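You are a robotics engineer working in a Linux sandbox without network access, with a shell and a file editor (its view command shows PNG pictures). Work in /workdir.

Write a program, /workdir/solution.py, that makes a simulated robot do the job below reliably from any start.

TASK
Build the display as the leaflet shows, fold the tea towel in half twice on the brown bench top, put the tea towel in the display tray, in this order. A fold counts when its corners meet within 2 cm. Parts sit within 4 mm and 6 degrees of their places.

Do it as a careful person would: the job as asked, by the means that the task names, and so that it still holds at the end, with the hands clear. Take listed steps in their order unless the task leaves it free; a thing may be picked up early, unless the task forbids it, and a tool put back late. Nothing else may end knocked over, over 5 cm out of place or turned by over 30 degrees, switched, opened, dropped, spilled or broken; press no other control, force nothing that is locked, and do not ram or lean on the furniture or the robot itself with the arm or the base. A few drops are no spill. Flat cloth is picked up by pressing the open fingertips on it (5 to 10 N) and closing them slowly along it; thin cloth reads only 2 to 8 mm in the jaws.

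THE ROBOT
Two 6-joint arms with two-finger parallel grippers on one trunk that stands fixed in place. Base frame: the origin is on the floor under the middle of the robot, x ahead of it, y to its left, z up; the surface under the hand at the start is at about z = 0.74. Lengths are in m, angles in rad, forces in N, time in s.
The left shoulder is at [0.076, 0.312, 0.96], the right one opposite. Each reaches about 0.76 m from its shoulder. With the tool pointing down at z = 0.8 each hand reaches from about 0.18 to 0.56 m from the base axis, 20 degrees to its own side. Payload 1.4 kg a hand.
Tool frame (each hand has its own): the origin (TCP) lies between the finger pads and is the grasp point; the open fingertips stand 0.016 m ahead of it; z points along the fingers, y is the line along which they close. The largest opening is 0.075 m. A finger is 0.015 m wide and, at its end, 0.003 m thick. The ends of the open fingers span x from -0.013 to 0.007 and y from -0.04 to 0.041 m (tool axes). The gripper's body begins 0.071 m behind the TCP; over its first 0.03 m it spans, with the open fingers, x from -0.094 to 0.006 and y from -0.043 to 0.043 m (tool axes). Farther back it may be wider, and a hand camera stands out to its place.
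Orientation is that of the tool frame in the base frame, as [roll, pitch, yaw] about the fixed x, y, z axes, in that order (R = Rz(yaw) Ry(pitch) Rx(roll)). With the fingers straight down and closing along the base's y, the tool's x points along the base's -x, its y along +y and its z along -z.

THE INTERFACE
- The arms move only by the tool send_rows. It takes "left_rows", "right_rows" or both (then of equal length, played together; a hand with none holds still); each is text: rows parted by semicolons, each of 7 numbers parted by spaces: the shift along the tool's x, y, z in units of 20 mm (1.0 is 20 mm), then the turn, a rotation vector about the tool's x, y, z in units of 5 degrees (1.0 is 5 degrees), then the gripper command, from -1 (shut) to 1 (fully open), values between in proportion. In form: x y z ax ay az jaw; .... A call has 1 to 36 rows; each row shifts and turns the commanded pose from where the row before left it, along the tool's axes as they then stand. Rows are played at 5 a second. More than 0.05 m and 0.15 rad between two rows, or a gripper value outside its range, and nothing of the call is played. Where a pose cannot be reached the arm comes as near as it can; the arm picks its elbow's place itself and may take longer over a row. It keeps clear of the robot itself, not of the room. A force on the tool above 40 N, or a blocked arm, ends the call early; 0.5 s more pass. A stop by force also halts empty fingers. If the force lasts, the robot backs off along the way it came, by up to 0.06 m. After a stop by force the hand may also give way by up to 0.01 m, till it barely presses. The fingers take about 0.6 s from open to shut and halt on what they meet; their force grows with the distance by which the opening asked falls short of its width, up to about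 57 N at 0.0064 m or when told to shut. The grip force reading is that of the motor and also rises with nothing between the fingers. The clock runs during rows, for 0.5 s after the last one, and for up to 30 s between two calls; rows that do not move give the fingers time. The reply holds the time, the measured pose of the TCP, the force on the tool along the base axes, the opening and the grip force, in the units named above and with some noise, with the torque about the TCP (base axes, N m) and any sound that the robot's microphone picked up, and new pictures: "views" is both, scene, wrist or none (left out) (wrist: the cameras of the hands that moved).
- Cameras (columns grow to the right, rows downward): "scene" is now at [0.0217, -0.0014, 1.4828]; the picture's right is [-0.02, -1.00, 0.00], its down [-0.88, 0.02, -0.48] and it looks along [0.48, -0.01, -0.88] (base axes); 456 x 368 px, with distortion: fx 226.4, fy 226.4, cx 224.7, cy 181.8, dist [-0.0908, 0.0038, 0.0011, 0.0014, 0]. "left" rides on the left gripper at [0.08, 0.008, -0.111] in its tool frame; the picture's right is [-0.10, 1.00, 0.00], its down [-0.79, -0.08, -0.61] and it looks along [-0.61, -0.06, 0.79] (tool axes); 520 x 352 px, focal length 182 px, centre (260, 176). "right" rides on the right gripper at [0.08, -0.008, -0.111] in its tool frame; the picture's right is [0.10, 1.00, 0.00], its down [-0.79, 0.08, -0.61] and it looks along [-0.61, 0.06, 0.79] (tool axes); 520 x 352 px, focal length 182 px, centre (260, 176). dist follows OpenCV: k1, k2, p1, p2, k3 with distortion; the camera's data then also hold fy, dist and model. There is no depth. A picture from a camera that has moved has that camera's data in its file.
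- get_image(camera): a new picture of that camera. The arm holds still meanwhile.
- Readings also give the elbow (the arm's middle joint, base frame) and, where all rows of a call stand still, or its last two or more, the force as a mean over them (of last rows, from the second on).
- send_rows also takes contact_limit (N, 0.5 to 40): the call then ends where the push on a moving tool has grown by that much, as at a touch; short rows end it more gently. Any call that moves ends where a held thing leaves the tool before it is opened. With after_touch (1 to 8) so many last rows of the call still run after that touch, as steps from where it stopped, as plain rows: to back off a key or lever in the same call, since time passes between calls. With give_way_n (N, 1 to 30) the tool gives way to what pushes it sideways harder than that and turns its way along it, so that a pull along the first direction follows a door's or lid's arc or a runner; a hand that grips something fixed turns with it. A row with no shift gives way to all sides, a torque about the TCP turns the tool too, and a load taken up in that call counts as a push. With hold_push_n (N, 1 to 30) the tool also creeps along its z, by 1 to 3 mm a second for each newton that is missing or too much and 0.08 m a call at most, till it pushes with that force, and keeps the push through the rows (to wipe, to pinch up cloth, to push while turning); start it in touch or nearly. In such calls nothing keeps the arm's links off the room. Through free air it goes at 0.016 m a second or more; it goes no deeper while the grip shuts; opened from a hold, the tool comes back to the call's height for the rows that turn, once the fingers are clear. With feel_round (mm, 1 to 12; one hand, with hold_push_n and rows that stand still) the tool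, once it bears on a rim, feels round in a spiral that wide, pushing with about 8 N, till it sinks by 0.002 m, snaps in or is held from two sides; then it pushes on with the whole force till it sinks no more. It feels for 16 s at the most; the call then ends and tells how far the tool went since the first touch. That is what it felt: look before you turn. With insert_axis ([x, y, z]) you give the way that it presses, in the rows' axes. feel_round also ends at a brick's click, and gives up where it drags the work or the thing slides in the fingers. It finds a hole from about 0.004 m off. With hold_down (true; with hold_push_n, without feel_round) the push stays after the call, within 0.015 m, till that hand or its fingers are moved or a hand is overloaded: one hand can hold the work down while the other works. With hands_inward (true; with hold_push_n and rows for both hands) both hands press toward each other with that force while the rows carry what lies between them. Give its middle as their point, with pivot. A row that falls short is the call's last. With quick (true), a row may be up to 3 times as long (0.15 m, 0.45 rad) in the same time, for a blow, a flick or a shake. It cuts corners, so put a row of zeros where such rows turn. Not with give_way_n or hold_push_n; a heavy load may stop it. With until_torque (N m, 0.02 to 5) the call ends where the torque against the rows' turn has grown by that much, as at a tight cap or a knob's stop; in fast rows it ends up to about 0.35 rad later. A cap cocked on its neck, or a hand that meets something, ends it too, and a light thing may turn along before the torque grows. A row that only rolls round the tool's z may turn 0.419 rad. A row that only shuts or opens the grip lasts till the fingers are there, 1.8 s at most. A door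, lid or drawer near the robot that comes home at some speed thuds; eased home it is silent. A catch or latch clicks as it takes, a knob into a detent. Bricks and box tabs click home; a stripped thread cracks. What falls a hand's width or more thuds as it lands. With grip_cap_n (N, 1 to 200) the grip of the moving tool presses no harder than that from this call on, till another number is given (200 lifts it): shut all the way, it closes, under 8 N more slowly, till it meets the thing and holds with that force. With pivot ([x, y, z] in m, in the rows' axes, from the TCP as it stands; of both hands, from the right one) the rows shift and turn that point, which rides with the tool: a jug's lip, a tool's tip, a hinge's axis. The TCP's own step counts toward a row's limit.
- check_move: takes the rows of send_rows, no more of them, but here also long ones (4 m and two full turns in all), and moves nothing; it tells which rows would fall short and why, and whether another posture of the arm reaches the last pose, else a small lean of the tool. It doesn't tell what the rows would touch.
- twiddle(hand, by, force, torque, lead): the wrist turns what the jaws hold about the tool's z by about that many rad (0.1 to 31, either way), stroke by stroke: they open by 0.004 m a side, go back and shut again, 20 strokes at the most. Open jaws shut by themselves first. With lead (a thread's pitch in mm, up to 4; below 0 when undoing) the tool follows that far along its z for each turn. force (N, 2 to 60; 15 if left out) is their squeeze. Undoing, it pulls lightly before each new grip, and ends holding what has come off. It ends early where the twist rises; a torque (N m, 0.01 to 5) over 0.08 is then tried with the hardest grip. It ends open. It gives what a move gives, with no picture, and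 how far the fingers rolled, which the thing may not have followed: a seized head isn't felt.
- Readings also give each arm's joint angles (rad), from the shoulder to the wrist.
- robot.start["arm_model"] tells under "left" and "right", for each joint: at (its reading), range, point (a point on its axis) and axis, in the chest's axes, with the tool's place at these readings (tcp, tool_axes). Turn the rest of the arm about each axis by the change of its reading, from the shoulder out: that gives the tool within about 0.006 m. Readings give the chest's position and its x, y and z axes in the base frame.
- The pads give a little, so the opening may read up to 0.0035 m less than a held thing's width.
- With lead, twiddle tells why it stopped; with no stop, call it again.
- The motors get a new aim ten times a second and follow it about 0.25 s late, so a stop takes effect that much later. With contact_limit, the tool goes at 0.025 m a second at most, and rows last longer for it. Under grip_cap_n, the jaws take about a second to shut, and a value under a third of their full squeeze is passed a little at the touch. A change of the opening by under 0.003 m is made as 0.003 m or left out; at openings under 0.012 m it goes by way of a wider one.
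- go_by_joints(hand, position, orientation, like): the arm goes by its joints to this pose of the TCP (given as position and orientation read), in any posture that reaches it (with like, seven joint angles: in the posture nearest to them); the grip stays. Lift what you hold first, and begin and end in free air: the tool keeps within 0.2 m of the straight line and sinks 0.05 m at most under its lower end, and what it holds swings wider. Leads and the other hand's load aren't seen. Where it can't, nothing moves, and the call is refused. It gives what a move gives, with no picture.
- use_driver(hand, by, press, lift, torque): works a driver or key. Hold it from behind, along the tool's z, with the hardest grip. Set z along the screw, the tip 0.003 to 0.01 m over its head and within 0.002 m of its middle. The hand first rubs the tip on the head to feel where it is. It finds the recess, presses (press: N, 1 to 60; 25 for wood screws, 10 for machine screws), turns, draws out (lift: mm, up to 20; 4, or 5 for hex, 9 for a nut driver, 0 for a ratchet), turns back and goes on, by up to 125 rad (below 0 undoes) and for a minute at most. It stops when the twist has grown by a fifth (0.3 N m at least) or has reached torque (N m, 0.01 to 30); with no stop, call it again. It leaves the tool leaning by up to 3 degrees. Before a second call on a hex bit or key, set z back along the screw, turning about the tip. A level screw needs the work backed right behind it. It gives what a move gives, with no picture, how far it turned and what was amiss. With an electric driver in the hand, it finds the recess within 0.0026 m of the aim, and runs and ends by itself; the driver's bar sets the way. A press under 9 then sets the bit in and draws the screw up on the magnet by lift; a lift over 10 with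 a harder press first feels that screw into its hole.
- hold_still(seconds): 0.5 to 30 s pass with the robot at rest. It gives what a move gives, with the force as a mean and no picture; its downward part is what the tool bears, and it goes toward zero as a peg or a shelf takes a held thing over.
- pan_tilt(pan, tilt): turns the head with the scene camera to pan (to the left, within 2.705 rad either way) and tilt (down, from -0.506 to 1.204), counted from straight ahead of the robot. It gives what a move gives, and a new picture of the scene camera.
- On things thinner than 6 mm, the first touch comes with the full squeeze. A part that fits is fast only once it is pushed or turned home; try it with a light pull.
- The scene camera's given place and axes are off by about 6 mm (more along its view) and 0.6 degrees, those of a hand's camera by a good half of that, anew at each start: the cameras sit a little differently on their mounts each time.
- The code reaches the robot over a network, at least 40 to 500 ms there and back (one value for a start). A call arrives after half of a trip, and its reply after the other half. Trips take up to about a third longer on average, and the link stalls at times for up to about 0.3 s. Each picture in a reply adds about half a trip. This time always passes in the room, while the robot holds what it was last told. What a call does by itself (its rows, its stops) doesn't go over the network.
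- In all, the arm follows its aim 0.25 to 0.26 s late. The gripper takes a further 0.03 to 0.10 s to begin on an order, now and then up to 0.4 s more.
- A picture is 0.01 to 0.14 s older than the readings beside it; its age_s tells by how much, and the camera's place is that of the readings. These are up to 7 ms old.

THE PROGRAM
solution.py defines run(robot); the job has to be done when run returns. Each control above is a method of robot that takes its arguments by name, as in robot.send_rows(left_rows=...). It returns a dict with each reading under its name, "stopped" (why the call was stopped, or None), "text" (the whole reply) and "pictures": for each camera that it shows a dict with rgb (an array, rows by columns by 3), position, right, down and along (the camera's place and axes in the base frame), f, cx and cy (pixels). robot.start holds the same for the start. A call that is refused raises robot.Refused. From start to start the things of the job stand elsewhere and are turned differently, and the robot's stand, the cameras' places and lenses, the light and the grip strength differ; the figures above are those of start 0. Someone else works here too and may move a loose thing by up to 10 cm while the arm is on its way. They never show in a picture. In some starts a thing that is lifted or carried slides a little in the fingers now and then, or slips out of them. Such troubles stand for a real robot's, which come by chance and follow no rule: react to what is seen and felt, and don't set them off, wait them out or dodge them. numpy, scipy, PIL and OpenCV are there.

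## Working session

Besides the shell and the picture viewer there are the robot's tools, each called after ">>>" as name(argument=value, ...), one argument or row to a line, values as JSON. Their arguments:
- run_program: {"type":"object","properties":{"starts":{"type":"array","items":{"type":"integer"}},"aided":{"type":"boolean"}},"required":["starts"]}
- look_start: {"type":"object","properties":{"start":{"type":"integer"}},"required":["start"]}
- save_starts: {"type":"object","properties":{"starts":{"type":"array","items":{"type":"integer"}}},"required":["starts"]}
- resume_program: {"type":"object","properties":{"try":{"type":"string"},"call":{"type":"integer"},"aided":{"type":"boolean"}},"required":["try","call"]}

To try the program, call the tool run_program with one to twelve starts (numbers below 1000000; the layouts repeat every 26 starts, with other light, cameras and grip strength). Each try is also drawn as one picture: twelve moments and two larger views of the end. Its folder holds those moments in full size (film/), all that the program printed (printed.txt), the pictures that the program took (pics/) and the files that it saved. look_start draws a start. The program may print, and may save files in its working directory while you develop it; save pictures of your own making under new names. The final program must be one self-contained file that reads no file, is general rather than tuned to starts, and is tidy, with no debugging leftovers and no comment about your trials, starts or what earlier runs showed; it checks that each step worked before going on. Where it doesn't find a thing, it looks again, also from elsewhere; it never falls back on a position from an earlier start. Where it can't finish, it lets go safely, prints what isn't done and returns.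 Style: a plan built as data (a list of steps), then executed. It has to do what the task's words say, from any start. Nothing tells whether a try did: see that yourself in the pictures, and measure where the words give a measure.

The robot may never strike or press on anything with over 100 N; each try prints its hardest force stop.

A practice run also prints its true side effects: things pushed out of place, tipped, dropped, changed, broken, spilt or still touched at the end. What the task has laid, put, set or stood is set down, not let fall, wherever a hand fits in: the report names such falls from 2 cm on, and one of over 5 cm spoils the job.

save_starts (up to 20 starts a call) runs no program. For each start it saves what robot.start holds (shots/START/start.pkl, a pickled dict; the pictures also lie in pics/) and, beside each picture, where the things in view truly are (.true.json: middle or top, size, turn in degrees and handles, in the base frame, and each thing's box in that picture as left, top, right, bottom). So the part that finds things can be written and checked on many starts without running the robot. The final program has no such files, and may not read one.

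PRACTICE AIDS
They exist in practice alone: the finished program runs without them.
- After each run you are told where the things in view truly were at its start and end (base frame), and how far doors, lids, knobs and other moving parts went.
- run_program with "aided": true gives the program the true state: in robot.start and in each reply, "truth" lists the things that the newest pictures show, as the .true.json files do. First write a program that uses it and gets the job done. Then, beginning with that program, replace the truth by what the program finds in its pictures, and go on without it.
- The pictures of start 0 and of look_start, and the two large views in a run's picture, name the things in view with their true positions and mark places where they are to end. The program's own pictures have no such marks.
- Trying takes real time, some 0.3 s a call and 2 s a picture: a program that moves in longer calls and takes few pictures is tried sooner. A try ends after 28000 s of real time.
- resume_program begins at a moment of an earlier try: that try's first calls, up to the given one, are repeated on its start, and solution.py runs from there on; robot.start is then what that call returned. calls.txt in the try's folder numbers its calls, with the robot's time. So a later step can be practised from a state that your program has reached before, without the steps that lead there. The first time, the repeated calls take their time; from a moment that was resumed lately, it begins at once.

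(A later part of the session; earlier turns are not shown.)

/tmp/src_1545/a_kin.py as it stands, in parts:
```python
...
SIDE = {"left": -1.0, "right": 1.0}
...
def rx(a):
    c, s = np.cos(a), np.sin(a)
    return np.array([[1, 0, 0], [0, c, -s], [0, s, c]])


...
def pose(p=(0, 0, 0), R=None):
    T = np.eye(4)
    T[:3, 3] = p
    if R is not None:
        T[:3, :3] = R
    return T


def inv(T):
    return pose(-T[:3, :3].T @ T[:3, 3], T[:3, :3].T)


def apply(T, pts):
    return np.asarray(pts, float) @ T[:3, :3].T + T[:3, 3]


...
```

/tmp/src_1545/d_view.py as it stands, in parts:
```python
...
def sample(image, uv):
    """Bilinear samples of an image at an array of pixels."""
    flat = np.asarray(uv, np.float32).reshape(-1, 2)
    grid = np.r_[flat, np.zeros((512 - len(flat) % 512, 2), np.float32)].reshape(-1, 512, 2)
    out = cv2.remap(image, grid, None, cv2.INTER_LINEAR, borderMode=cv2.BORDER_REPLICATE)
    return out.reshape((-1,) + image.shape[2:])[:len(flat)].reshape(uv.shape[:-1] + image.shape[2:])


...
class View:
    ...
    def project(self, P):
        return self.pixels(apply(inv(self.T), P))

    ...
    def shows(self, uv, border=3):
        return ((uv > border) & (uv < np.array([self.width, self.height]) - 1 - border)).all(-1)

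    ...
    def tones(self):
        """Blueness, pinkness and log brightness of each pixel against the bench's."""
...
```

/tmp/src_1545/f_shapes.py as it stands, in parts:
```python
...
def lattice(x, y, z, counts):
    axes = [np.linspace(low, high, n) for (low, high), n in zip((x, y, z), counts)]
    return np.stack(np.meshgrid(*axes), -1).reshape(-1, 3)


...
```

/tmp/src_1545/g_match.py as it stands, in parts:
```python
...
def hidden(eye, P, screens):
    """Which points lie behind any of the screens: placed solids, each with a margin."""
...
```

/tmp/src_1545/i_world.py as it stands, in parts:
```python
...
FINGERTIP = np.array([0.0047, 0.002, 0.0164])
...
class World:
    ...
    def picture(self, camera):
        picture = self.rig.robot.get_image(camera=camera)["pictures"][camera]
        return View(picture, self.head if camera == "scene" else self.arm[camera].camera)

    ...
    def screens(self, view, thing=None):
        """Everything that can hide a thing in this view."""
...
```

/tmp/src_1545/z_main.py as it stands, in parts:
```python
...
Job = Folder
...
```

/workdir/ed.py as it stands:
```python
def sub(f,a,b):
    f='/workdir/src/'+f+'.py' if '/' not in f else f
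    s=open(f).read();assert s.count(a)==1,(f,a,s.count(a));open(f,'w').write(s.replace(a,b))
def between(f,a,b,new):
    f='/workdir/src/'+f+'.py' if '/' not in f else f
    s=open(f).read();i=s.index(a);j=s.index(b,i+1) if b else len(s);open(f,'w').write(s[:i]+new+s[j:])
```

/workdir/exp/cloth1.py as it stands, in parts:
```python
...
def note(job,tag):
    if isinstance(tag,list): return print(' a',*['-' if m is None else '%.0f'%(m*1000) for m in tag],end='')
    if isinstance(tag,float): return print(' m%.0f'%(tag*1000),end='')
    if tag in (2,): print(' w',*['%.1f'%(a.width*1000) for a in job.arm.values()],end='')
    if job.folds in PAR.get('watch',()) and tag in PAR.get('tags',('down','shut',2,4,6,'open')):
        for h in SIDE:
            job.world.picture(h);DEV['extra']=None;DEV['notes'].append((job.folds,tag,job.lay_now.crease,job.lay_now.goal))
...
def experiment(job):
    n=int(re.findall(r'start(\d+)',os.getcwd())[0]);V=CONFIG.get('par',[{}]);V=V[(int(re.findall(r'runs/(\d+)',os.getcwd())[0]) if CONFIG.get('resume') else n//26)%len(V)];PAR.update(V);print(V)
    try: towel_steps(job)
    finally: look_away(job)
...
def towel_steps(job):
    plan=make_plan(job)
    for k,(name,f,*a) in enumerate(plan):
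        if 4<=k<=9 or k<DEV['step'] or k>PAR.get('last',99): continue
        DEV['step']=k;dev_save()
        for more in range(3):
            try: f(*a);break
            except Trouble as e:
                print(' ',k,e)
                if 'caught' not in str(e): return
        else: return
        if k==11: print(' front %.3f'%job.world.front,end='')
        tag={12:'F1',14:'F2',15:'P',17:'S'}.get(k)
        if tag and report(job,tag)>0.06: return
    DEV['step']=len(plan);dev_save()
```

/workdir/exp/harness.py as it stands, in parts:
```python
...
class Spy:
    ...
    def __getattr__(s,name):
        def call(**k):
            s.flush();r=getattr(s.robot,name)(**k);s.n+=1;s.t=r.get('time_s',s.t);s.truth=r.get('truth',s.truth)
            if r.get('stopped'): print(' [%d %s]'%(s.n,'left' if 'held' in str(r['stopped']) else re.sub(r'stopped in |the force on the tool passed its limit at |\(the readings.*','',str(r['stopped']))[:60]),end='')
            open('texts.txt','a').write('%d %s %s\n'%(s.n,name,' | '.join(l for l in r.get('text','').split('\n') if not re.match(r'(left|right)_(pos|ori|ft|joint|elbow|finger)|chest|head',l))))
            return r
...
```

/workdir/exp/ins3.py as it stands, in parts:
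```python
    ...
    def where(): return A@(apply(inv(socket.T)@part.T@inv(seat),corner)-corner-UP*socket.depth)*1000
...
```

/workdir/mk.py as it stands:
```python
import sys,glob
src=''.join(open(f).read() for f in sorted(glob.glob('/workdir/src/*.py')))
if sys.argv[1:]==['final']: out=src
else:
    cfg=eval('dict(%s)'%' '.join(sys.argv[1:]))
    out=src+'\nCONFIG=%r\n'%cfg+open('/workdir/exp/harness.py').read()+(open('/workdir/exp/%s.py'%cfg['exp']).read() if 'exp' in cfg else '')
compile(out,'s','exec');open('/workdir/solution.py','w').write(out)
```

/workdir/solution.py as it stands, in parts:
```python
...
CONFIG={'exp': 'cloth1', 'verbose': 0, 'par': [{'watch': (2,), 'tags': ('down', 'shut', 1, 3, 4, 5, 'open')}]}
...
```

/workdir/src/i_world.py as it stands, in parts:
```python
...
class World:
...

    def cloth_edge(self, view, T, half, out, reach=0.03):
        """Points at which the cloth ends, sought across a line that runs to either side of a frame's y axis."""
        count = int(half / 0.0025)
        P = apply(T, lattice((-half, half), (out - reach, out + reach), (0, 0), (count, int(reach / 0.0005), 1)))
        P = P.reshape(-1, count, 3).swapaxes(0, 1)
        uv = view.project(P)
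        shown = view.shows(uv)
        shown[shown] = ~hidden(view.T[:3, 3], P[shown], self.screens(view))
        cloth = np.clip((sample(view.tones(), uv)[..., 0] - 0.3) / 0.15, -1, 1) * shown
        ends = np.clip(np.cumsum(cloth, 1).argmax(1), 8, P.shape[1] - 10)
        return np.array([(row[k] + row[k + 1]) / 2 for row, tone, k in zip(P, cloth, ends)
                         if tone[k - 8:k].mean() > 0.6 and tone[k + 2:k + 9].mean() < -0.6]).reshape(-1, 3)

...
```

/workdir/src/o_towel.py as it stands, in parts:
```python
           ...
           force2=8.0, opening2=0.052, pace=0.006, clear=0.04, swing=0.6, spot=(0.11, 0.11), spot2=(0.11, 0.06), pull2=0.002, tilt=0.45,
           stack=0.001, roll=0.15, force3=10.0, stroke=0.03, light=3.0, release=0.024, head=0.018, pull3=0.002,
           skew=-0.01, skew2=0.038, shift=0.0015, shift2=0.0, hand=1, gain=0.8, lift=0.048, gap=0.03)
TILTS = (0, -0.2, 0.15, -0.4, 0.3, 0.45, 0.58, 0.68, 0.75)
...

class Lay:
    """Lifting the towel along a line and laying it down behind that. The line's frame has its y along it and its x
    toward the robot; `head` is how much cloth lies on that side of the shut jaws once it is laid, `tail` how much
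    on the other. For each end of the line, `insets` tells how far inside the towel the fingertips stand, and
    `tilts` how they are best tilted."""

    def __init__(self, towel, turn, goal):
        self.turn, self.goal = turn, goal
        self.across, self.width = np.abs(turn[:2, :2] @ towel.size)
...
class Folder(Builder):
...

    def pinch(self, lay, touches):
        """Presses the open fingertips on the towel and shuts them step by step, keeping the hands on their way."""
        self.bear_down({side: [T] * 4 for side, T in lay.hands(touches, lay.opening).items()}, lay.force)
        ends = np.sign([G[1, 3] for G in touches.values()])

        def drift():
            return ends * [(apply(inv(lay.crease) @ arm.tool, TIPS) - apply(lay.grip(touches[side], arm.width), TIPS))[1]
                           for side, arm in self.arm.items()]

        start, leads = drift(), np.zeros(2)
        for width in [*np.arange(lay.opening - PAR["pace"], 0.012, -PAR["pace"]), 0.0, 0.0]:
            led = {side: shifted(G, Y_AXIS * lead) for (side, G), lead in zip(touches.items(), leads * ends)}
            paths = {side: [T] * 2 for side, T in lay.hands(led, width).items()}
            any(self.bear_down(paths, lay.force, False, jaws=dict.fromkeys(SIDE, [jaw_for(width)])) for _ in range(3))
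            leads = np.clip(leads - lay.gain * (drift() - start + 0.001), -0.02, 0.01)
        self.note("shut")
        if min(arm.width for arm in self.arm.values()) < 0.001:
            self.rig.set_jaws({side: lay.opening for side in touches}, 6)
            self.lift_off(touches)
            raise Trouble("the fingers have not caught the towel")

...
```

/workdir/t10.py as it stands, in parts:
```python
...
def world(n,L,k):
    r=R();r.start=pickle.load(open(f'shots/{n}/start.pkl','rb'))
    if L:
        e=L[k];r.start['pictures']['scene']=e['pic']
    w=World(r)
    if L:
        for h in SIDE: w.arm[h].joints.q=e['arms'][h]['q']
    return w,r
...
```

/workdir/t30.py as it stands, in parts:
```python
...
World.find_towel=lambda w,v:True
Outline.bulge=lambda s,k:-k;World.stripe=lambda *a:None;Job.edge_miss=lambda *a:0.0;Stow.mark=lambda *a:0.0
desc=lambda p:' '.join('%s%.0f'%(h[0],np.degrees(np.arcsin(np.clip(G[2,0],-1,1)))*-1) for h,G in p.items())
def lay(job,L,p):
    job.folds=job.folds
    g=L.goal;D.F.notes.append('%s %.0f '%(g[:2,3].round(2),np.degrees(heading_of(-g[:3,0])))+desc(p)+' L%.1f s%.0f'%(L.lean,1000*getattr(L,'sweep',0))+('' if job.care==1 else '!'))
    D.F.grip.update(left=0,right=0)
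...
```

View /workdir/v/a.png

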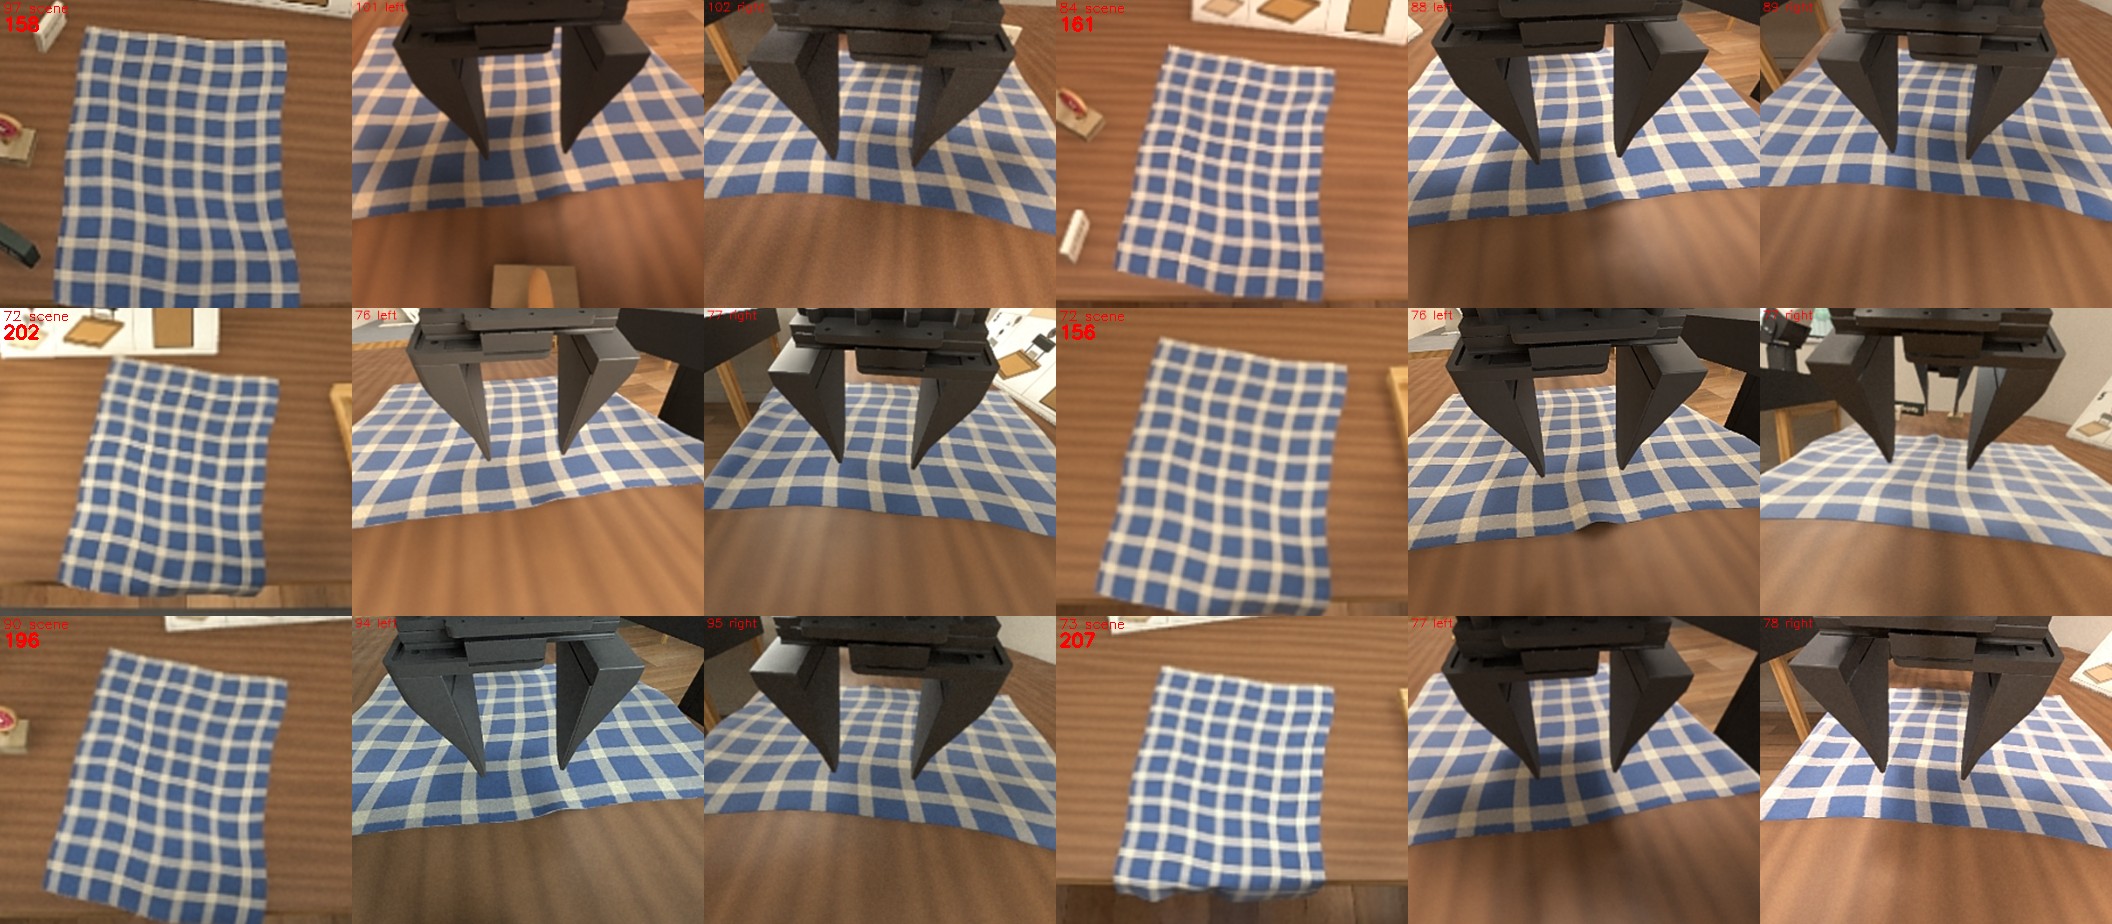

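```bash
cd /workdir && python3 - <<'E'
from ed import *
f='o_towel'
sub('i_world','''    def cloth_edge(self''','''    def cloth_strip(self, view, T):
        """The cloth's tones along a frame's x axis, every half millimetre; NaN where they are hidden."""
        P = apply(T, lattice((-0.1, 0.1), (-0.008, 0.016), (0, 0), (401, 9, 1))).reshape(9, -1, 3)
        uv = view.project(P)
        shown = view.shows(uv)
        shown[shown] = ~hidden(view.T[:3, 3], P[shown], self.screens(view))
        return np.where(shown, sample(view.tones(), uv)[..., 0], np.nan)

    def cloth_edge(self''')
sub(f,'''class Lay:''','''def strip_shifts(before, after):
    """How far along x the cloth has moved between two strips, outside either finger."""
    steps, shifts = np.arange(-36, 37), []
    for span in (np.arange(70, 145), np.arange(256, 331)):
        misses = [np.nanvar(after[:, span] - before[:, span - k]) for k in steps]
        shifts.append(steps[np.nanargmin(misses)] * 0.0005)
    return np.array(shifts)


class Lay:''')
sub(f,'''    def pinch(self, lay, touches):''','''    def strip(self, side, lay):
        """What a hand's camera shows of the cloth along the line of its fingertips."""
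        tips = apply(inv(lay.crease) @ self.arm[side].tool, FINGERTIP * (1, 0, 1))
        T = lay.crease @ pose([*tips[:2], 0.002], rx(np.pi * (tips[1] > 0)))
        return self.world.cloth_strip(self.world.picture(side), T)

    def pinch(self, lay, touches):''')
sub(f,'''        start, leads = drift(), np.zeros(2)
        for width in [''','''        start, leads = drift(), np.zeros(2)
        strips = {side: self.strip(side, lay) for side in SIDE if not lay.head}
        for width in [''')
sub(f,'''            leads = np.clip(leads -''','''            if width > 0.033 and strips:
                self.note(tuple(strip_shifts(strip, self.strip(side, lay)) for side, strip in strips.items()))
            leads = np.clip(leads -''')
sub(f,"skew=-0.01","skew=0.01")
sub(f,"pull3=0.002","pull3=0.007")
sub(f,"lift=0.048","lift=0.062")
sub('/workdir/exp/cloth1.py',"    if isinstance(tag,float)","    if isinstance(tag,tuple): return print(' s'+'/'.join('%.0f,%.0f'%tuple(t*1000) for t in tag),end='')\n    if isinstance(tag,float)")
sub('/workdir/exp/cloth1.py',"        if k==11: print(' front %.3f'%job.world.front,end='')\n","")
sub('/workdir/exp/cloth1.py',"print(V)","print(V) if CONFIG.get('resume') else 0")
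sub('/workdir/exp/cloth1.py',"tag={12:'F1',14:'F2',15:'P',17:'S'}","tag={12:'F1',14:'F2',17:'S'}")
sub('/workdir/exp/cloth1.py',"    if tag in (2,): print(' w',*['%.1f'%(a.width*1000) for a in job.arm.values()],end='')","    if tag=='shut': print(' w',*['%.1f'%(a.width*1000) for a in job.arm.values()],'L%.1f s%.0f'%(job.lay_now.lean,1000*getattr(job.lay_now,'sweep',0)),end='')")
sub('/workdir/exp/harness.py',"if r.get('stopped'): print(","if r.get('stopped') and 'held' not in str(r['stopped']): print(")
sub('/workdir/t30.py',"Stow.mark=lambda *a:0.0","Stow.mark=lambda *a:0.0;Job.strip=lambda *a:np.random.rand(9,401)")
E
LAST=99 python3 t30.py 0; python3 mk.py "exp='cloth1',verbose=0,par=[dict(watch=(0,),tags=('shut',2,4,'open')),dict(watch=(0,),tags=('shut',2,4,'open'),carry=0.04,off=0.008)]"
```

```text
0 | d | l0 r17[0.44 0.  ] 180 oh8/3 j4 | [0.33 0.  ] -0 l17 r26 L0.6 s125 | l17 r0[0.43 0.  ] 0 oh0/-3 j1 | [0.33 0.  ] -0 l9 r26 L0.6 s125 | l26 r33[0.58 0.  ] 90 oh-9/-26 j12! | d(0.4) d(0.4) | [0.29 0.  ] 0 l9 r17 L-0.1 s0! 39s
```

>>> run_program(
  starts=[156,158,161,166,168,175,183,186,189,196,202,207],
  aided=true,
)

```text
start 156: the program ran to its end; ended at 589 s after 241 calls; force stops 0; side effects: none; picture: runs/049_start156/film.png
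truly, at the start (base frame, m): display tray middle [0.516, -0.34, 0.754], turned -53.0 degrees; sign post middle [0.56, 0.523, 0.799], turned 166.0 degrees; sign post middle [0.549, 0.48, 0.799], turned 166.0 degrees; dark green sign middle [0.363, 0.565, 0.765], turned 139.0 degrees; cream label block middle [0.317, 0.4, 0.763], turned -12.0 degrees; little woven hoop middle [0.534, 0.417, 0.788], turned -104.0 degrees; tea towel middle [0.445, 0.11, 0.741], its own corners [[0.279, -0.123, 0.741], [0.596, -0.127, 0.745], [0.604, 0.335, 0.741], [0.287, 0.338, 0.741]], 100% lying open; brown bench top top [0.63, 0.1, 0.74], turned -90.0 degrees; display tray top [0.506, -0.348, 0.745], turned -53.0 degrees; post block middle [0.546, 0.465, 0.751], turned -104.0 degrees
truly, at the end (base frame, m): display tray middle [0.341, -0.037, 0.754], turned -176.0 degrees; tea towel middle [0.34, -0.021, 0.749], its own corners [[0.425, -0.125, 0.746], [0.421, -0.121, 0.754], [0.426, -0.116, 0.748], [0.421, -0.121, 0.748]], 26% lying open; brown bench top top [0.63, 0.1, 0.74], turned -90.0 degrees
 a -15 -7 s2,-3/3,-2 s5,-6/6,-6 s8,-8/8,-8 w 2.4 4.6 L0.6 s125  115 F1 W7 3,0 -5,1 t18 0.52
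 a 2 5 m1 s4,-3/3,-4 s5,-7/6,-7 s7,-10/9,-9 w 2.1 6.6 L0.6 s125  173 F2 W20 -15,-3 -3,6 -12,-12 0,-3 t28 0.27 0321
 a -6 1 w 3.2 3.2 L-0.3 s0  240 S W9 4,-4 -5,-4 4,-4 -5,-4 t30 0.26
  in tray [34. 16.]
calls 241 sim 589s real 908s

start 158: the program ran to its end; ended at 687 s after 279 calls; force stops 0; side effects: none; picture: runs/049_start158/film.png
truly, at the start (base frame, m): display tray middle [0.507, -0.542, 0.754], turned 55.0 degrees; sign post middle [0.467, 0.33, 0.799], turned 172.0 degrees; sign post middle [0.46, 0.286, 0.799], turned 172.0 degrees; dark green sign middle [0.323, 0.237, 0.765], turned -122.0 degrees; cream label block middle [0.66, 0.181, 0.763], turned 156.0 degrees; little woven hoop middle [0.451, 0.221, 0.788], turned -98.0 degrees; tea towel middle [0.445, -0.09, 0.741], its own corners [[0.279, -0.323, 0.741], [0.596, -0.327, 0.745], [0.604, 0.135, 0.741], [0.287, 0.138, 0.741]], 100% lying open; brown bench top top [0.63, -0.1, 0.74], turned -90.0 degrees; display tray top [0.517, -0.549, 0.745], turned 55.0 degrees; post block middle [0.458, 0.271, 0.751], turned -98.0 degrees
truly, at the end (base frame, m): display tray middle [0.343, -0.027, 0.754], turned -179.0 degrees; cream label block middle [0.66, 0.181, 0.763], turned 156.0 degrees; little woven hoop middle [0.451, 0.221, 0.788], turned -98.0 degrees; tea towel middle [0.346, -0.01, 0.75], its own corners [[0.423, -0.117, 0.746], [0.418, -0.109, 0.756], [0.439, -0.105, 0.748], [0.441, -0.108, 0.746]], 27% lying open; brown bench top top [0.63, -0.1, 0.74], turned -90.0 degrees
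 a -14 -1 s5,-3/4,-2 s7,-6/5,-5 s10,-8/8,-7 w 2.4 3.1 L0.3 s125  132 F1 W6 3,3 -3,2 t18 0.52
 a -0 5 m-3 m0 s2,-4/3,-3 s5,-7/6,-6 s8,-10/9,-9 w 2.0 3.1 L0.6 s125  199 F2 W19 -17,-2 -1,9 -14,-10 2,1 t40 0.27 0321
 a -2 1 w 3.7 4.8 L-0.1 s0  278 S W25 -18,-9 -21,-4 5,-8 2,-3 t42 0.27
  in tray [15. 17.]
calls 279 sim 687s real 1048s

start 161: the program ran to its end; ended at 682 s after 287 calls; force stops 0; side effects: none; picture: runs/049_start161/film.png
truly, at the start (base frame, m): display tray middle [0.487, -0.419, 0.754], turned 94.0 degrees; sign post middle [0.598, 0.338, 0.799], turned 147.0 degrees; sign post middle [0.574, 0.3, 0.799], turned 147.0 degrees; dark green sign middle [0.434, 0.357, 0.765], turned -108.0 degrees; cream label block middle [0.314, 0.221, 0.763], turned 167.0 degrees; little woven hoop middle [0.539, 0.246, 0.788], turned -123.0 degrees; tea towel middle [0.445, -0.04, 0.741], its own corners [[0.279, -0.273, 0.741], [0.596, -0.277, 0.745], [0.604, 0.185, 0.741], [0.287, 0.188, 0.741]], 100% lying open; brown bench top top [0.63, -0.05, 0.74], turned -90.0 degrees; display tray top [0.499, -0.418, 0.745], turned 94.0 degrees; post block middle [0.566, 0.287, 0.751], turned -123.0 degrees
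truly, at the end (base frame, m): display tray middle [0.344, -0.022, 0.754], turned -179.0 degrees; sign post middle [0.598, 0.338, 0.799], turned 147.0 degrees; sign post middle [0.574, 0.3, 0.799], turned 147.0 degrees; little woven hoop middle [0.539, 0.246, 0.788], turned -123.0 degrees; tea towel middle [0.342, 0.001, 0.751], its own corners [[0.409, -0.112, 0.746], [0.407, -0.094, 0.756], [0.4, -0.119, 0.749], [0.413, -0.112, 0.748]], 26% lying open; brown bench top top [0.63, -0.05, 0.74], turned -90.0 degrees
 a -14 -2 s2,-2/2,-2 s6,-6/6,-5 s8,-11/8,-8 w 4.4 5.6 L0.6 s95  144 F1 W23 -1,4 -22,-6 t22 0.52
 a 0 3 m2 s4,-4/3,-4 s6,-7/6,-7 s8,-8/8,-10 w 2.2 2.2 L0.6 s125  202 F2 W30 -19,4 7,28 -23,-17 3,7 t34 0.27 0321
 a -7 -1 w 3.3 1.9 L-0.3 s0  286 S W26 -4,0 6,24 2,-18 12,6 t37 0.26
  in tray [23. 23.]
calls 287 sim 681s real 1062s

start 166: the program ran to its end; ended at 602 s after 256 calls; force stops 0; side effects: none; picture: runs/049_start166/film.png
truly, at the start (base frame, m): display tray middle [0.45, -0.376, 0.754], turned -89.0 degrees; sign post middle [0.483, 0.508, 0.799], turned -142.0 degrees; sign post middle [0.511, 0.472, 0.799], turned -142.0 degrees; dark green sign middle [0.341, 0.399, 0.765], turned -24.0 degrees; cream label block middle [0.305, 0.569, 0.763], turned -94.0 degrees; little woven hoop middle [0.551, 0.421, 0.788], turned -52.0 degrees; tea towel middle [0.414, 0.072, 0.741], its own corners [[0.237, -0.152, 0.741], [0.553, -0.172, 0.745], [0.584, 0.288, 0.741], [0.268, 0.308, 0.741]], 100% lying open; brown bench top top [0.58, 0.05, 0.74], turned -90.0 degrees; display tray top [0.438, -0.376, 0.745], turned -89.0 degrees; post block middle [0.52, 0.46, 0.751], turned -52.0 degrees
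truly, at the end (base frame, m): display tray middle [0.329, -0.021, 0.754], turned -180.0 degrees; tea towel middle [0.318, -0.003, 0.752], its own corners [[0.395, -0.107, 0.746], [0.402, -0.103, 0.756], [0.409, -0.095, 0.748], [0.41, -0.093, 0.746]], 25% lying open; brown bench top top [0.58, 0.05, 0.74], turned -90.0 degrees
 a -15 -8 s2,-2/3,-2 s5,-5/5,-5 s8,-7/8,-8 w 2.5 2.2 L0.3 s125  116 F1 W7 7,-2 -3,0 t16 0.53
 a 8 6 m0 s4,-4/3,-2 s6,-7/6,-5 s9,-10/9,-8 w 2.0 2.8 L0.6 s125  174 F2 W22 -21,-9 -4,0 -15,-11 2,-2 t29 0.27 0321
 a 2 -9 w 2.8 3.1 L-0.5 s0  255 S W20 -14,-13 -6,-7 -7,-4 1,2 t45 0.25
  in tray [20. 12.]
calls 256 sim 602s real 991s

start 168: the program ran to its end; ended at 636 s after 282 calls; force stops 0; side effects: none; picture: runs/049_start168/film.png
truly, at the start (base frame, m): display tray middle [0.426, -0.482, 0.754], turned 85.0 degrees; sign post middle [0.509, 0.353, 0.799], turned 156.0 degrees; sign post middle [0.49, 0.312, 0.799], turned 156.0 degrees; dark green sign middle [0.321, 0.248, 0.765], turned -9.0 degrees; cream label block middle [0.272, 0.389, 0.763], turned 69.0 degrees; little woven hoop middle [0.464, 0.252, 0.788], turned -114.0 degrees; tea towel middle [0.395, -0.04, 0.741], its own corners [[0.229, -0.273, 0.741], [0.546, -0.277, 0.745], [0.554, 0.185, 0.741], [0.237, 0.188, 0.741]], 100% lying open; brown bench top top [0.58, -0.05, 0.74], turned -90.0 degrees; display tray top [0.438, -0.483, 0.745], turned 85.0 degrees; post block middle [0.484, 0.298, 0.751], turned -114.0 degrees
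truly, at the end (base frame, m): display tray middle [0.34, -0.026, 0.754], turned -179.0 degrees; little woven hoop middle [0.464, 0.252, 0.788], turned -114.0 degrees; tea towel middle [0.332, -0.014, 0.751], its own corners [[0.398, -0.123, 0.746], [0.404, -0.123, 0.755], [0.408, -0.121, 0.749], [0.413, -0.114, 0.746]], 26% lying open; brown bench top top [0.58, -0.05, 0.74], turned -90.0 degrees
 a -10 -3 s3,-4/3,-2 s6,-6/6,-6 s9,-9/9,-8 w 2.2 2.2 L0.6 s95  125 F1 W5 3,2 0,2 t18 0.52
 a 10 5 m0 s2,-4/3,-3 s4,-7/6,-6 s8,-8/8,-9 w 2.2 2.2 L0.6 s125  182 F2 W20 -19,0 0,9 -17,-6 2,3 t37 0.27 0321
 a -10 -10 w 3.2 2.5 L-0.5 s0  281 S W17 -14,-8 -3,-2 -6,0 5,6 t41 0.26
  in tray [26. 25.]
calls 282 sim 636s real 949s

start 175: the program ran to its end; ended at 552 s after 262 calls; force stops 0; side effects: none; picture: runs/049_start175/film.png
truly, at the start (base frame, m): display tray middle [0.517, -0.351, 0.754], turned 17.0 degrees; sign post middle [0.555, 0.574, 0.799], turned -170.0 degrees; sign post middle [0.563, 0.53, 0.799], turned -170.0 degrees; dark green sign middle [0.475, 0.463, 0.765], turned -85.0 degrees; cream label block middle [0.295, 0.384, 0.763], turned 15.0 degrees; little woven hoop middle [0.574, 0.466, 0.788], turned -80.0 degrees; tea towel middle [0.495, 0.118, 0.741], its own corners [[0.347, -0.127, 0.741], [0.663, -0.107, 0.745], [0.637, 0.354, 0.741], [0.321, 0.334, 0.741]], 100% lying open; brown bench top top [0.63, 0.1, 0.74], turned -90.0 degrees; display tray top [0.52, -0.362, 0.745], turned 17.0 degrees; post block middle [0.565, 0.515, 0.751], turned -80.0 degrees
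truly, at the end (base frame, m): display tray middle [0.356, -0.024, 0.754], turned -179.0 degrees; tea towel middle [0.34, -0.001, 0.752], its own corners [[0.411, -0.102, 0.746], [0.414, -0.104, 0.756], [0.422, -0.104, 0.747], [0.424, -0.098, 0.746]], 26% lying open
 a -18 -6 s1,-2/1,-3 s5,-5/3,-5 s7,-8/6,-8 w 2.2 5.4 L0.6 s125  118 F1 W10 3,2 -8,1 t18 0.52
 a 4 3 m-0 s-0,-4/2,-2 s0,-7/5,-5 s3,-10/8,-8 w 2.1 2.2 L0.6 s125  176 F2 W18 -16,1 0,8 -13,-5 3,2 t39 0.27 0321
 a -8 -1 w 3.4 5.0 L-0.5 s0  261 S W15 -13,-3 -8,0 -3,2 2,5 t39 0.26
  in tray [15. 12.]
calls 262 sim 552s real 896s

start 183: the program ran to its end; ended at 608 s after 286 calls; force stops 0; side effects: none; picture: runs/049_start183/film.png
truly, at the start (base frame, m): display tray middle [0.551, -0.407, 0.754], turned 26.0 degrees; sign post middle [0.496, 0.45, 0.799], turned -173.0 degrees; sign post middle [0.502, 0.405, 0.799], turned -173.0 degrees; dark green sign middle [0.62, 0.601, 0.765], turned -9.0 degrees; cream label block middle [0.385, 0.36, 0.763], turned -76.0 degrees; little woven hoop middle [0.51, 0.341, 0.788], turned -83.0 degrees; tea towel middle [0.541, 0.031, 0.741], its own corners [[0.374, -0.201, 0.741], [0.691, -0.206, 0.745], [0.701, 0.255, 0.741], [0.384, 0.26, 0.741]], 100% lying open; brown bench top top [0.68, 0.05, 0.74], turned -90.0 degrees; display tray top [0.556, -0.418, 0.745], turned 26.0 degrees; post block middle [0.504, 0.39, 0.751], turned -83.0 degrees
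truly, at the end (base frame, m): display tray middle [0.351, -0.025, 0.754], turned -177.0 degrees; tea towel middle [0.349, -0.025, 0.749], its own corners [[0.409, -0.144, 0.746], [0.41, -0.137, 0.757], [0.412, -0.134, 0.749], [0.421, -0.14, 0.746]], 28% lying open; post block middle [0.504, 0.39, 0.751], turned -83.0 degrees
 a 2 7 s3,-2/3,-3 s6,-6/7,-6 s8,-8/9,-8 w 2.2 2.2 L0.6 s125  134 F1 W7 3,-1 -1,3 t16 0.52
 a 2 6 m1 s3,-3/3,-2 s4,-7/7,-7 s7,-9/9,-9 w 5.1 5.9 L0.6 s125  191 F2 W17 -11,-3 -2,-2 -11,-8 -2,-7 t27 0.27 0321
 a -4 -13 w 6.1 8.8 L-0.5 s0  285 S W15 -12,-3 -2,-3 -1,-6 9,-6 t29 0.28
  in tray [13. 14.]
calls 286 sim 608s real 1084s

start 186: the program ran to its end; ended at 660 s after 303 calls; force stops 0; side effects: none; picture: runs/049_start186/film.png
truly, at the start (base frame, m): display tray middle [0.487, -0.455, 0.754], turned 38.0 degrees; sign post middle [0.514, 0.461, 0.799], turned 179.0 degrees; sign post middle [0.513, 0.416, 0.799], turned 179.0 degrees; dark green sign middle [0.467, 0.554, 0.765], turned -179.0 degrees; cream label block middle [0.303, 0.294, 0.763], turned -129.0 degrees; little woven hoop middle [0.512, 0.351, 0.788], turned -91.0 degrees; tea towel middle [0.474, -0.019, 0.741], its own corners [[0.286, -0.234, 0.741], [0.6, -0.27, 0.745], [0.655, 0.188, 0.741], [0.34, 0.224, 0.741]], 100% lying open; brown bench top top [0.63, 0.0, 0.74], turned -90.0 degrees; display tray top [0.494, -0.464, 0.745], turned 38.0 degrees; post block middle [0.513, 0.401, 0.751], turned -91.0 degrees
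truly, at the end (base frame, m): display tray middle [0.335, -0.028, 0.754], turned -177.0 degrees; tea towel middle [0.326, -0.008, 0.752], its own corners [[0.406, -0.105, 0.746], [0.405, -0.1, 0.755], [0.395, -0.128, 0.746], [0.398, -0.113, 0.746]], 26% lying open; post block middle [0.513, 0.401, 0.751], turned -91.0 degrees
 a -12 -8 s2,-2/3,-2 s6,-5/6,-5 s8,-8/8,-8 w 2.3 2.4 L0.6 s125  130 F1 W7 2,3 -5,3 t18 0.52
 a 5 1 m-0 s-2,-3/3,-3 s-1,-7/6,-6 s-2,-10/8,-8 w 0.0 2.4 L0.6 s125  14 the fingers have not caught the towel
 a 6 1 m-1 s2,-3/2,-2 s4,-7/5,-3 s8,-10/8,-6 w 8.3 3.3 L0.6 s125  221 F2 W37 -11,9 19,31 -9,-6 21,15 t42 0.27 0231
 a -5 -8 w 7.5 7.3 L-0.5 s0  302 S W31 8,8 10,27 1,-4 3,15 t42 0.26
  in tray [27. 25.]
calls 303 sim 660s real 1004s

start 189: the program ran to its end; ended at 573 s after 270 calls; force stops 0; side effects: none; picture: runs/049_start189/film.png
truly, at the start (base frame, m): display tray middle [0.54, -0.397, 0.754], turned 119.0 degrees; sign post middle [0.475, 0.465, 0.799], turned 168.0 degrees; sign post middle [0.466, 0.421, 0.799], turned 168.0 degrees; dark green sign middle [0.368, 0.418, 0.765], turned -106.0 degrees; cream label block middle [0.707, 0.38, 0.763], turned 108.0 degrees; little woven hoop middle [0.452, 0.357, 0.788], turned -102.0 degrees; tea towel middle [0.445, 0.06, 0.741], its own corners [[0.279, -0.173, 0.741], [0.596, -0.177, 0.745], [0.604, 0.285, 0.741], [0.287, 0.288, 0.741]], 100% lying open; brown bench top top [0.63, 0.05, 0.74], turned -90.0 degrees; display tray top [0.55, -0.391, 0.745], turned 119.0 degrees; post block middle [0.463, 0.406, 0.751], turned -102.0 degrees
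truly, at the end (base frame, m): display tray middle [0.305, -0.025, 0.754], turned -178.0 degrees; cream label block middle [0.707, 0.38, 0.763], turned 108.0 degrees; tea towel middle [0.315, -0.016, 0.75], its own corners [[0.39, -0.129, 0.746], [0.388, -0.115, 0.756], [0.395, -0.112, 0.749], [0.399, -0.116, 0.747]], 26% lying open; brown bench top top [0.63, 0.05, 0.74], turned -90.0 degrees; post block middle [0.463, 0.406, 0.751], turned -102.0 degrees
 a -14 -6 s4,-2/3,-2 s6,-5/6,-5 s8,-7/8,-7 w 2.2 2.2 L0.3 s125  144 F1 W8 5,-4 -5,-4 t16 0.52
 a 7 6 m-0 s4,-4/3,-2 s7,-8/6,-5 s10,-10/9,-8 w 2.2 3.1 L0.6 s125  203 F2 W17 -12,-7 -4,-2 -9,-9 -1,-4 t23 0.27 0321
 a 5 -0 w 7.7 3.3 L-0.3 s0  269 S W17 -9,-12 -7,-3 2,-13 4,-4 t43 0.26
  in tray [31. 25.]
calls 270 sim 573s real 923s

start 196: the program ran to its end; ended at 506 s after 232 calls; force stops 0; side effects: none; picture: runs/049_start196/film.png
truly, at the start (base frame, m): display tray middle [0.549, -0.425, 0.754], turned 86.0 degrees; sign post middle [0.517, 0.368, 0.799], turned 180.0 degrees; sign post middle [0.517, 0.323, 0.799], turned 180.0 degrees; dark green sign middle [0.338, 0.4, 0.765], turned 83.0 degrees; cream label block middle [0.651, 0.366, 0.763], turned -142.0 degrees; little woven hoop middle [0.517, 0.258, 0.788], turned -90.0 degrees; tea towel middle [0.445, -0.04, 0.741], its own corners [[0.279, -0.273, 0.741], [0.596, -0.277, 0.745], [0.604, 0.185, 0.741], [0.287, 0.188, 0.741]], 100% lying open; brown bench top top [0.63, -0.05, 0.74], turned -90.0 degrees; post block middle [0.517, 0.308, 0.751], turned -90.0 degrees
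truly, at the end (base frame, m): tea towel middle [0.565, -0.007, 0.747], its own corners [[0.627, -0.119, 0.741], [0.644, -0.103, 0.751], [0.645, -0.113, 0.742], [0.647, -0.11, 0.741]], 27% lying open; brown bench top top [0.63, -0.05, 0.74], turned -90.0 degrees
 a -12 -0 s3,-2/2,-2 s6,-5/6,-5 s8,-8/8,-8 w 2.3 2.9 L0.6 s125  135 F1 W8 7,3 -5,3 t16 0.52
 a 3 4 m0 s3,-3/4,-4 s6,-6/6,-6 s7,-7/8,-8 w 2.1 3.4 L0.6 s125  194 F2 W25 -21,-7 1,9 -19,-13 3,3 t31 0.27 0321
  17 no way to lay the towel in the tray
calls 232 sim 506s real 840s

start 202: the program ran to its end; ended at 558 s after 257 calls; force stops 0; side effects: none; picture: runs/049_start202/film.png
truly, at the start (base frame, m): display tray middle [0.493, -0.347, 0.754], turned -9.0 degrees; sign post middle [0.448, 0.517, 0.799], turned -149.0 degrees; sign post middle [0.472, 0.479, 0.799], turned -149.0 degrees; dark green sign middle [0.431, 0.616, 0.765], turned 8.0 degrees; cream label block middle [0.296, 0.44, 0.763], turned -83.0 degrees; little woven hoop middle [0.506, 0.423, 0.788], turned -59.0 degrees; tea towel middle [0.464, 0.094, 0.741], its own corners [[0.298, -0.139, 0.741], [0.615, -0.143, 0.745], [0.623, 0.319, 0.741], [0.306, 0.322, 0.741]], 100% lying open; brown bench top top [0.63, 0.1, 0.74], turned -90.0 degrees; display tray top [0.491, -0.359, 0.745], turned -9.0 degrees; post block middle [0.48, 0.466, 0.751], turned -59.0 degrees
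truly, at the end (base frame, m): display tray middle [0.323, -0.008, 0.754], turned -180.0 degrees; tea towel middle [0.335, 0.008, 0.75], its own corners [[0.424, -0.087, 0.746], [0.373, -0.115, 0.75], [0.435, -0.073, 0.771], [0.437, -0.071, 0.772]], 29% lying open; brown bench top top [0.63, 0.1, 0.74], turned -90.0 degrees
 a -11 -8 s2,-3/3,-2 s5,-5/6,-5 s8,-8/8,-8 w 2.2 4.0 L0.6 s95  117 F1 W7 6,0 -5,-2 t17 0.53
 a 11 -0 m2 s4,-4/3,-4 s4,-7/6,-6 s6,-10/10,-8 w 2.2 5.4 L0.6 s125  172 F2 W23 -23,-3 -3,9 -16,-10 4,2 t31 0.27 0321
 a -2 -12 w 3.2 1.6 L-0.5 s0  256 S W80 -13,-16 -62,-42 50,28 2,2 t35 0.29
  in tray [11. 26.]
calls 257 sim 558s real 932s

start 207: the program ran to its end; ended at 283 s after 130 calls; force stops 0; side effects: none; picture: runs/049_start207/film.png
truly, at the start (base frame, m): display tray middle [0.484, -0.41, 0.754], turned -53.0 degrees; sign post middle [0.585, 0.515, 0.799], turned -173.0 degrees; sign post middle [0.591, 0.471, 0.799], turned -173.0 degrees; dark green sign middle [0.343, 0.491, 0.765], turned -102.0 degrees; cream label block middle [0.478, 0.444, 0.763], turned 141.0 degrees; little woven hoop middle [0.598, 0.406, 0.788], turned -83.0 degrees; tea towel middle [0.497, 0.075, 0.741], its own corners [[0.341, -0.165, 0.741], [0.658, -0.155, 0.745], [0.647, 0.306, 0.741], [0.33, 0.297, 0.741]], 100% lying open; brown bench top top [0.68, 0.05, 0.74], turned -90.0 degrees; display tray top [0.475, -0.417, 0.745], turned -53.0 degrees; post block middle [0.592, 0.456, 0.751], turned -83.0 degrees
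truly, at the end (base frame, m): display tray middle [0.47, -0.426, 0.754], turned -85.0 degrees; tea towel middle [0.416, -0.001, 0.742], its own corners [[0.465, -0.199, 0.741], [0.524, 0.112, 0.744], [0.521, 0.187, 0.741], [0.569, -0.124, 0.741]], 61% lying open; brown bench top top [0.68, 0.05, 0.74], turned -90.0 degrees
 a 12 -22 s2,-2/4,-2 s5,-5/6,-5 s8,-8/10,-8 w 2.3 2.3 L0.6 s125  129 F1 W128 -103,-75 3,-75 t19 0.61
calls 130 sim 283s real 463s
```

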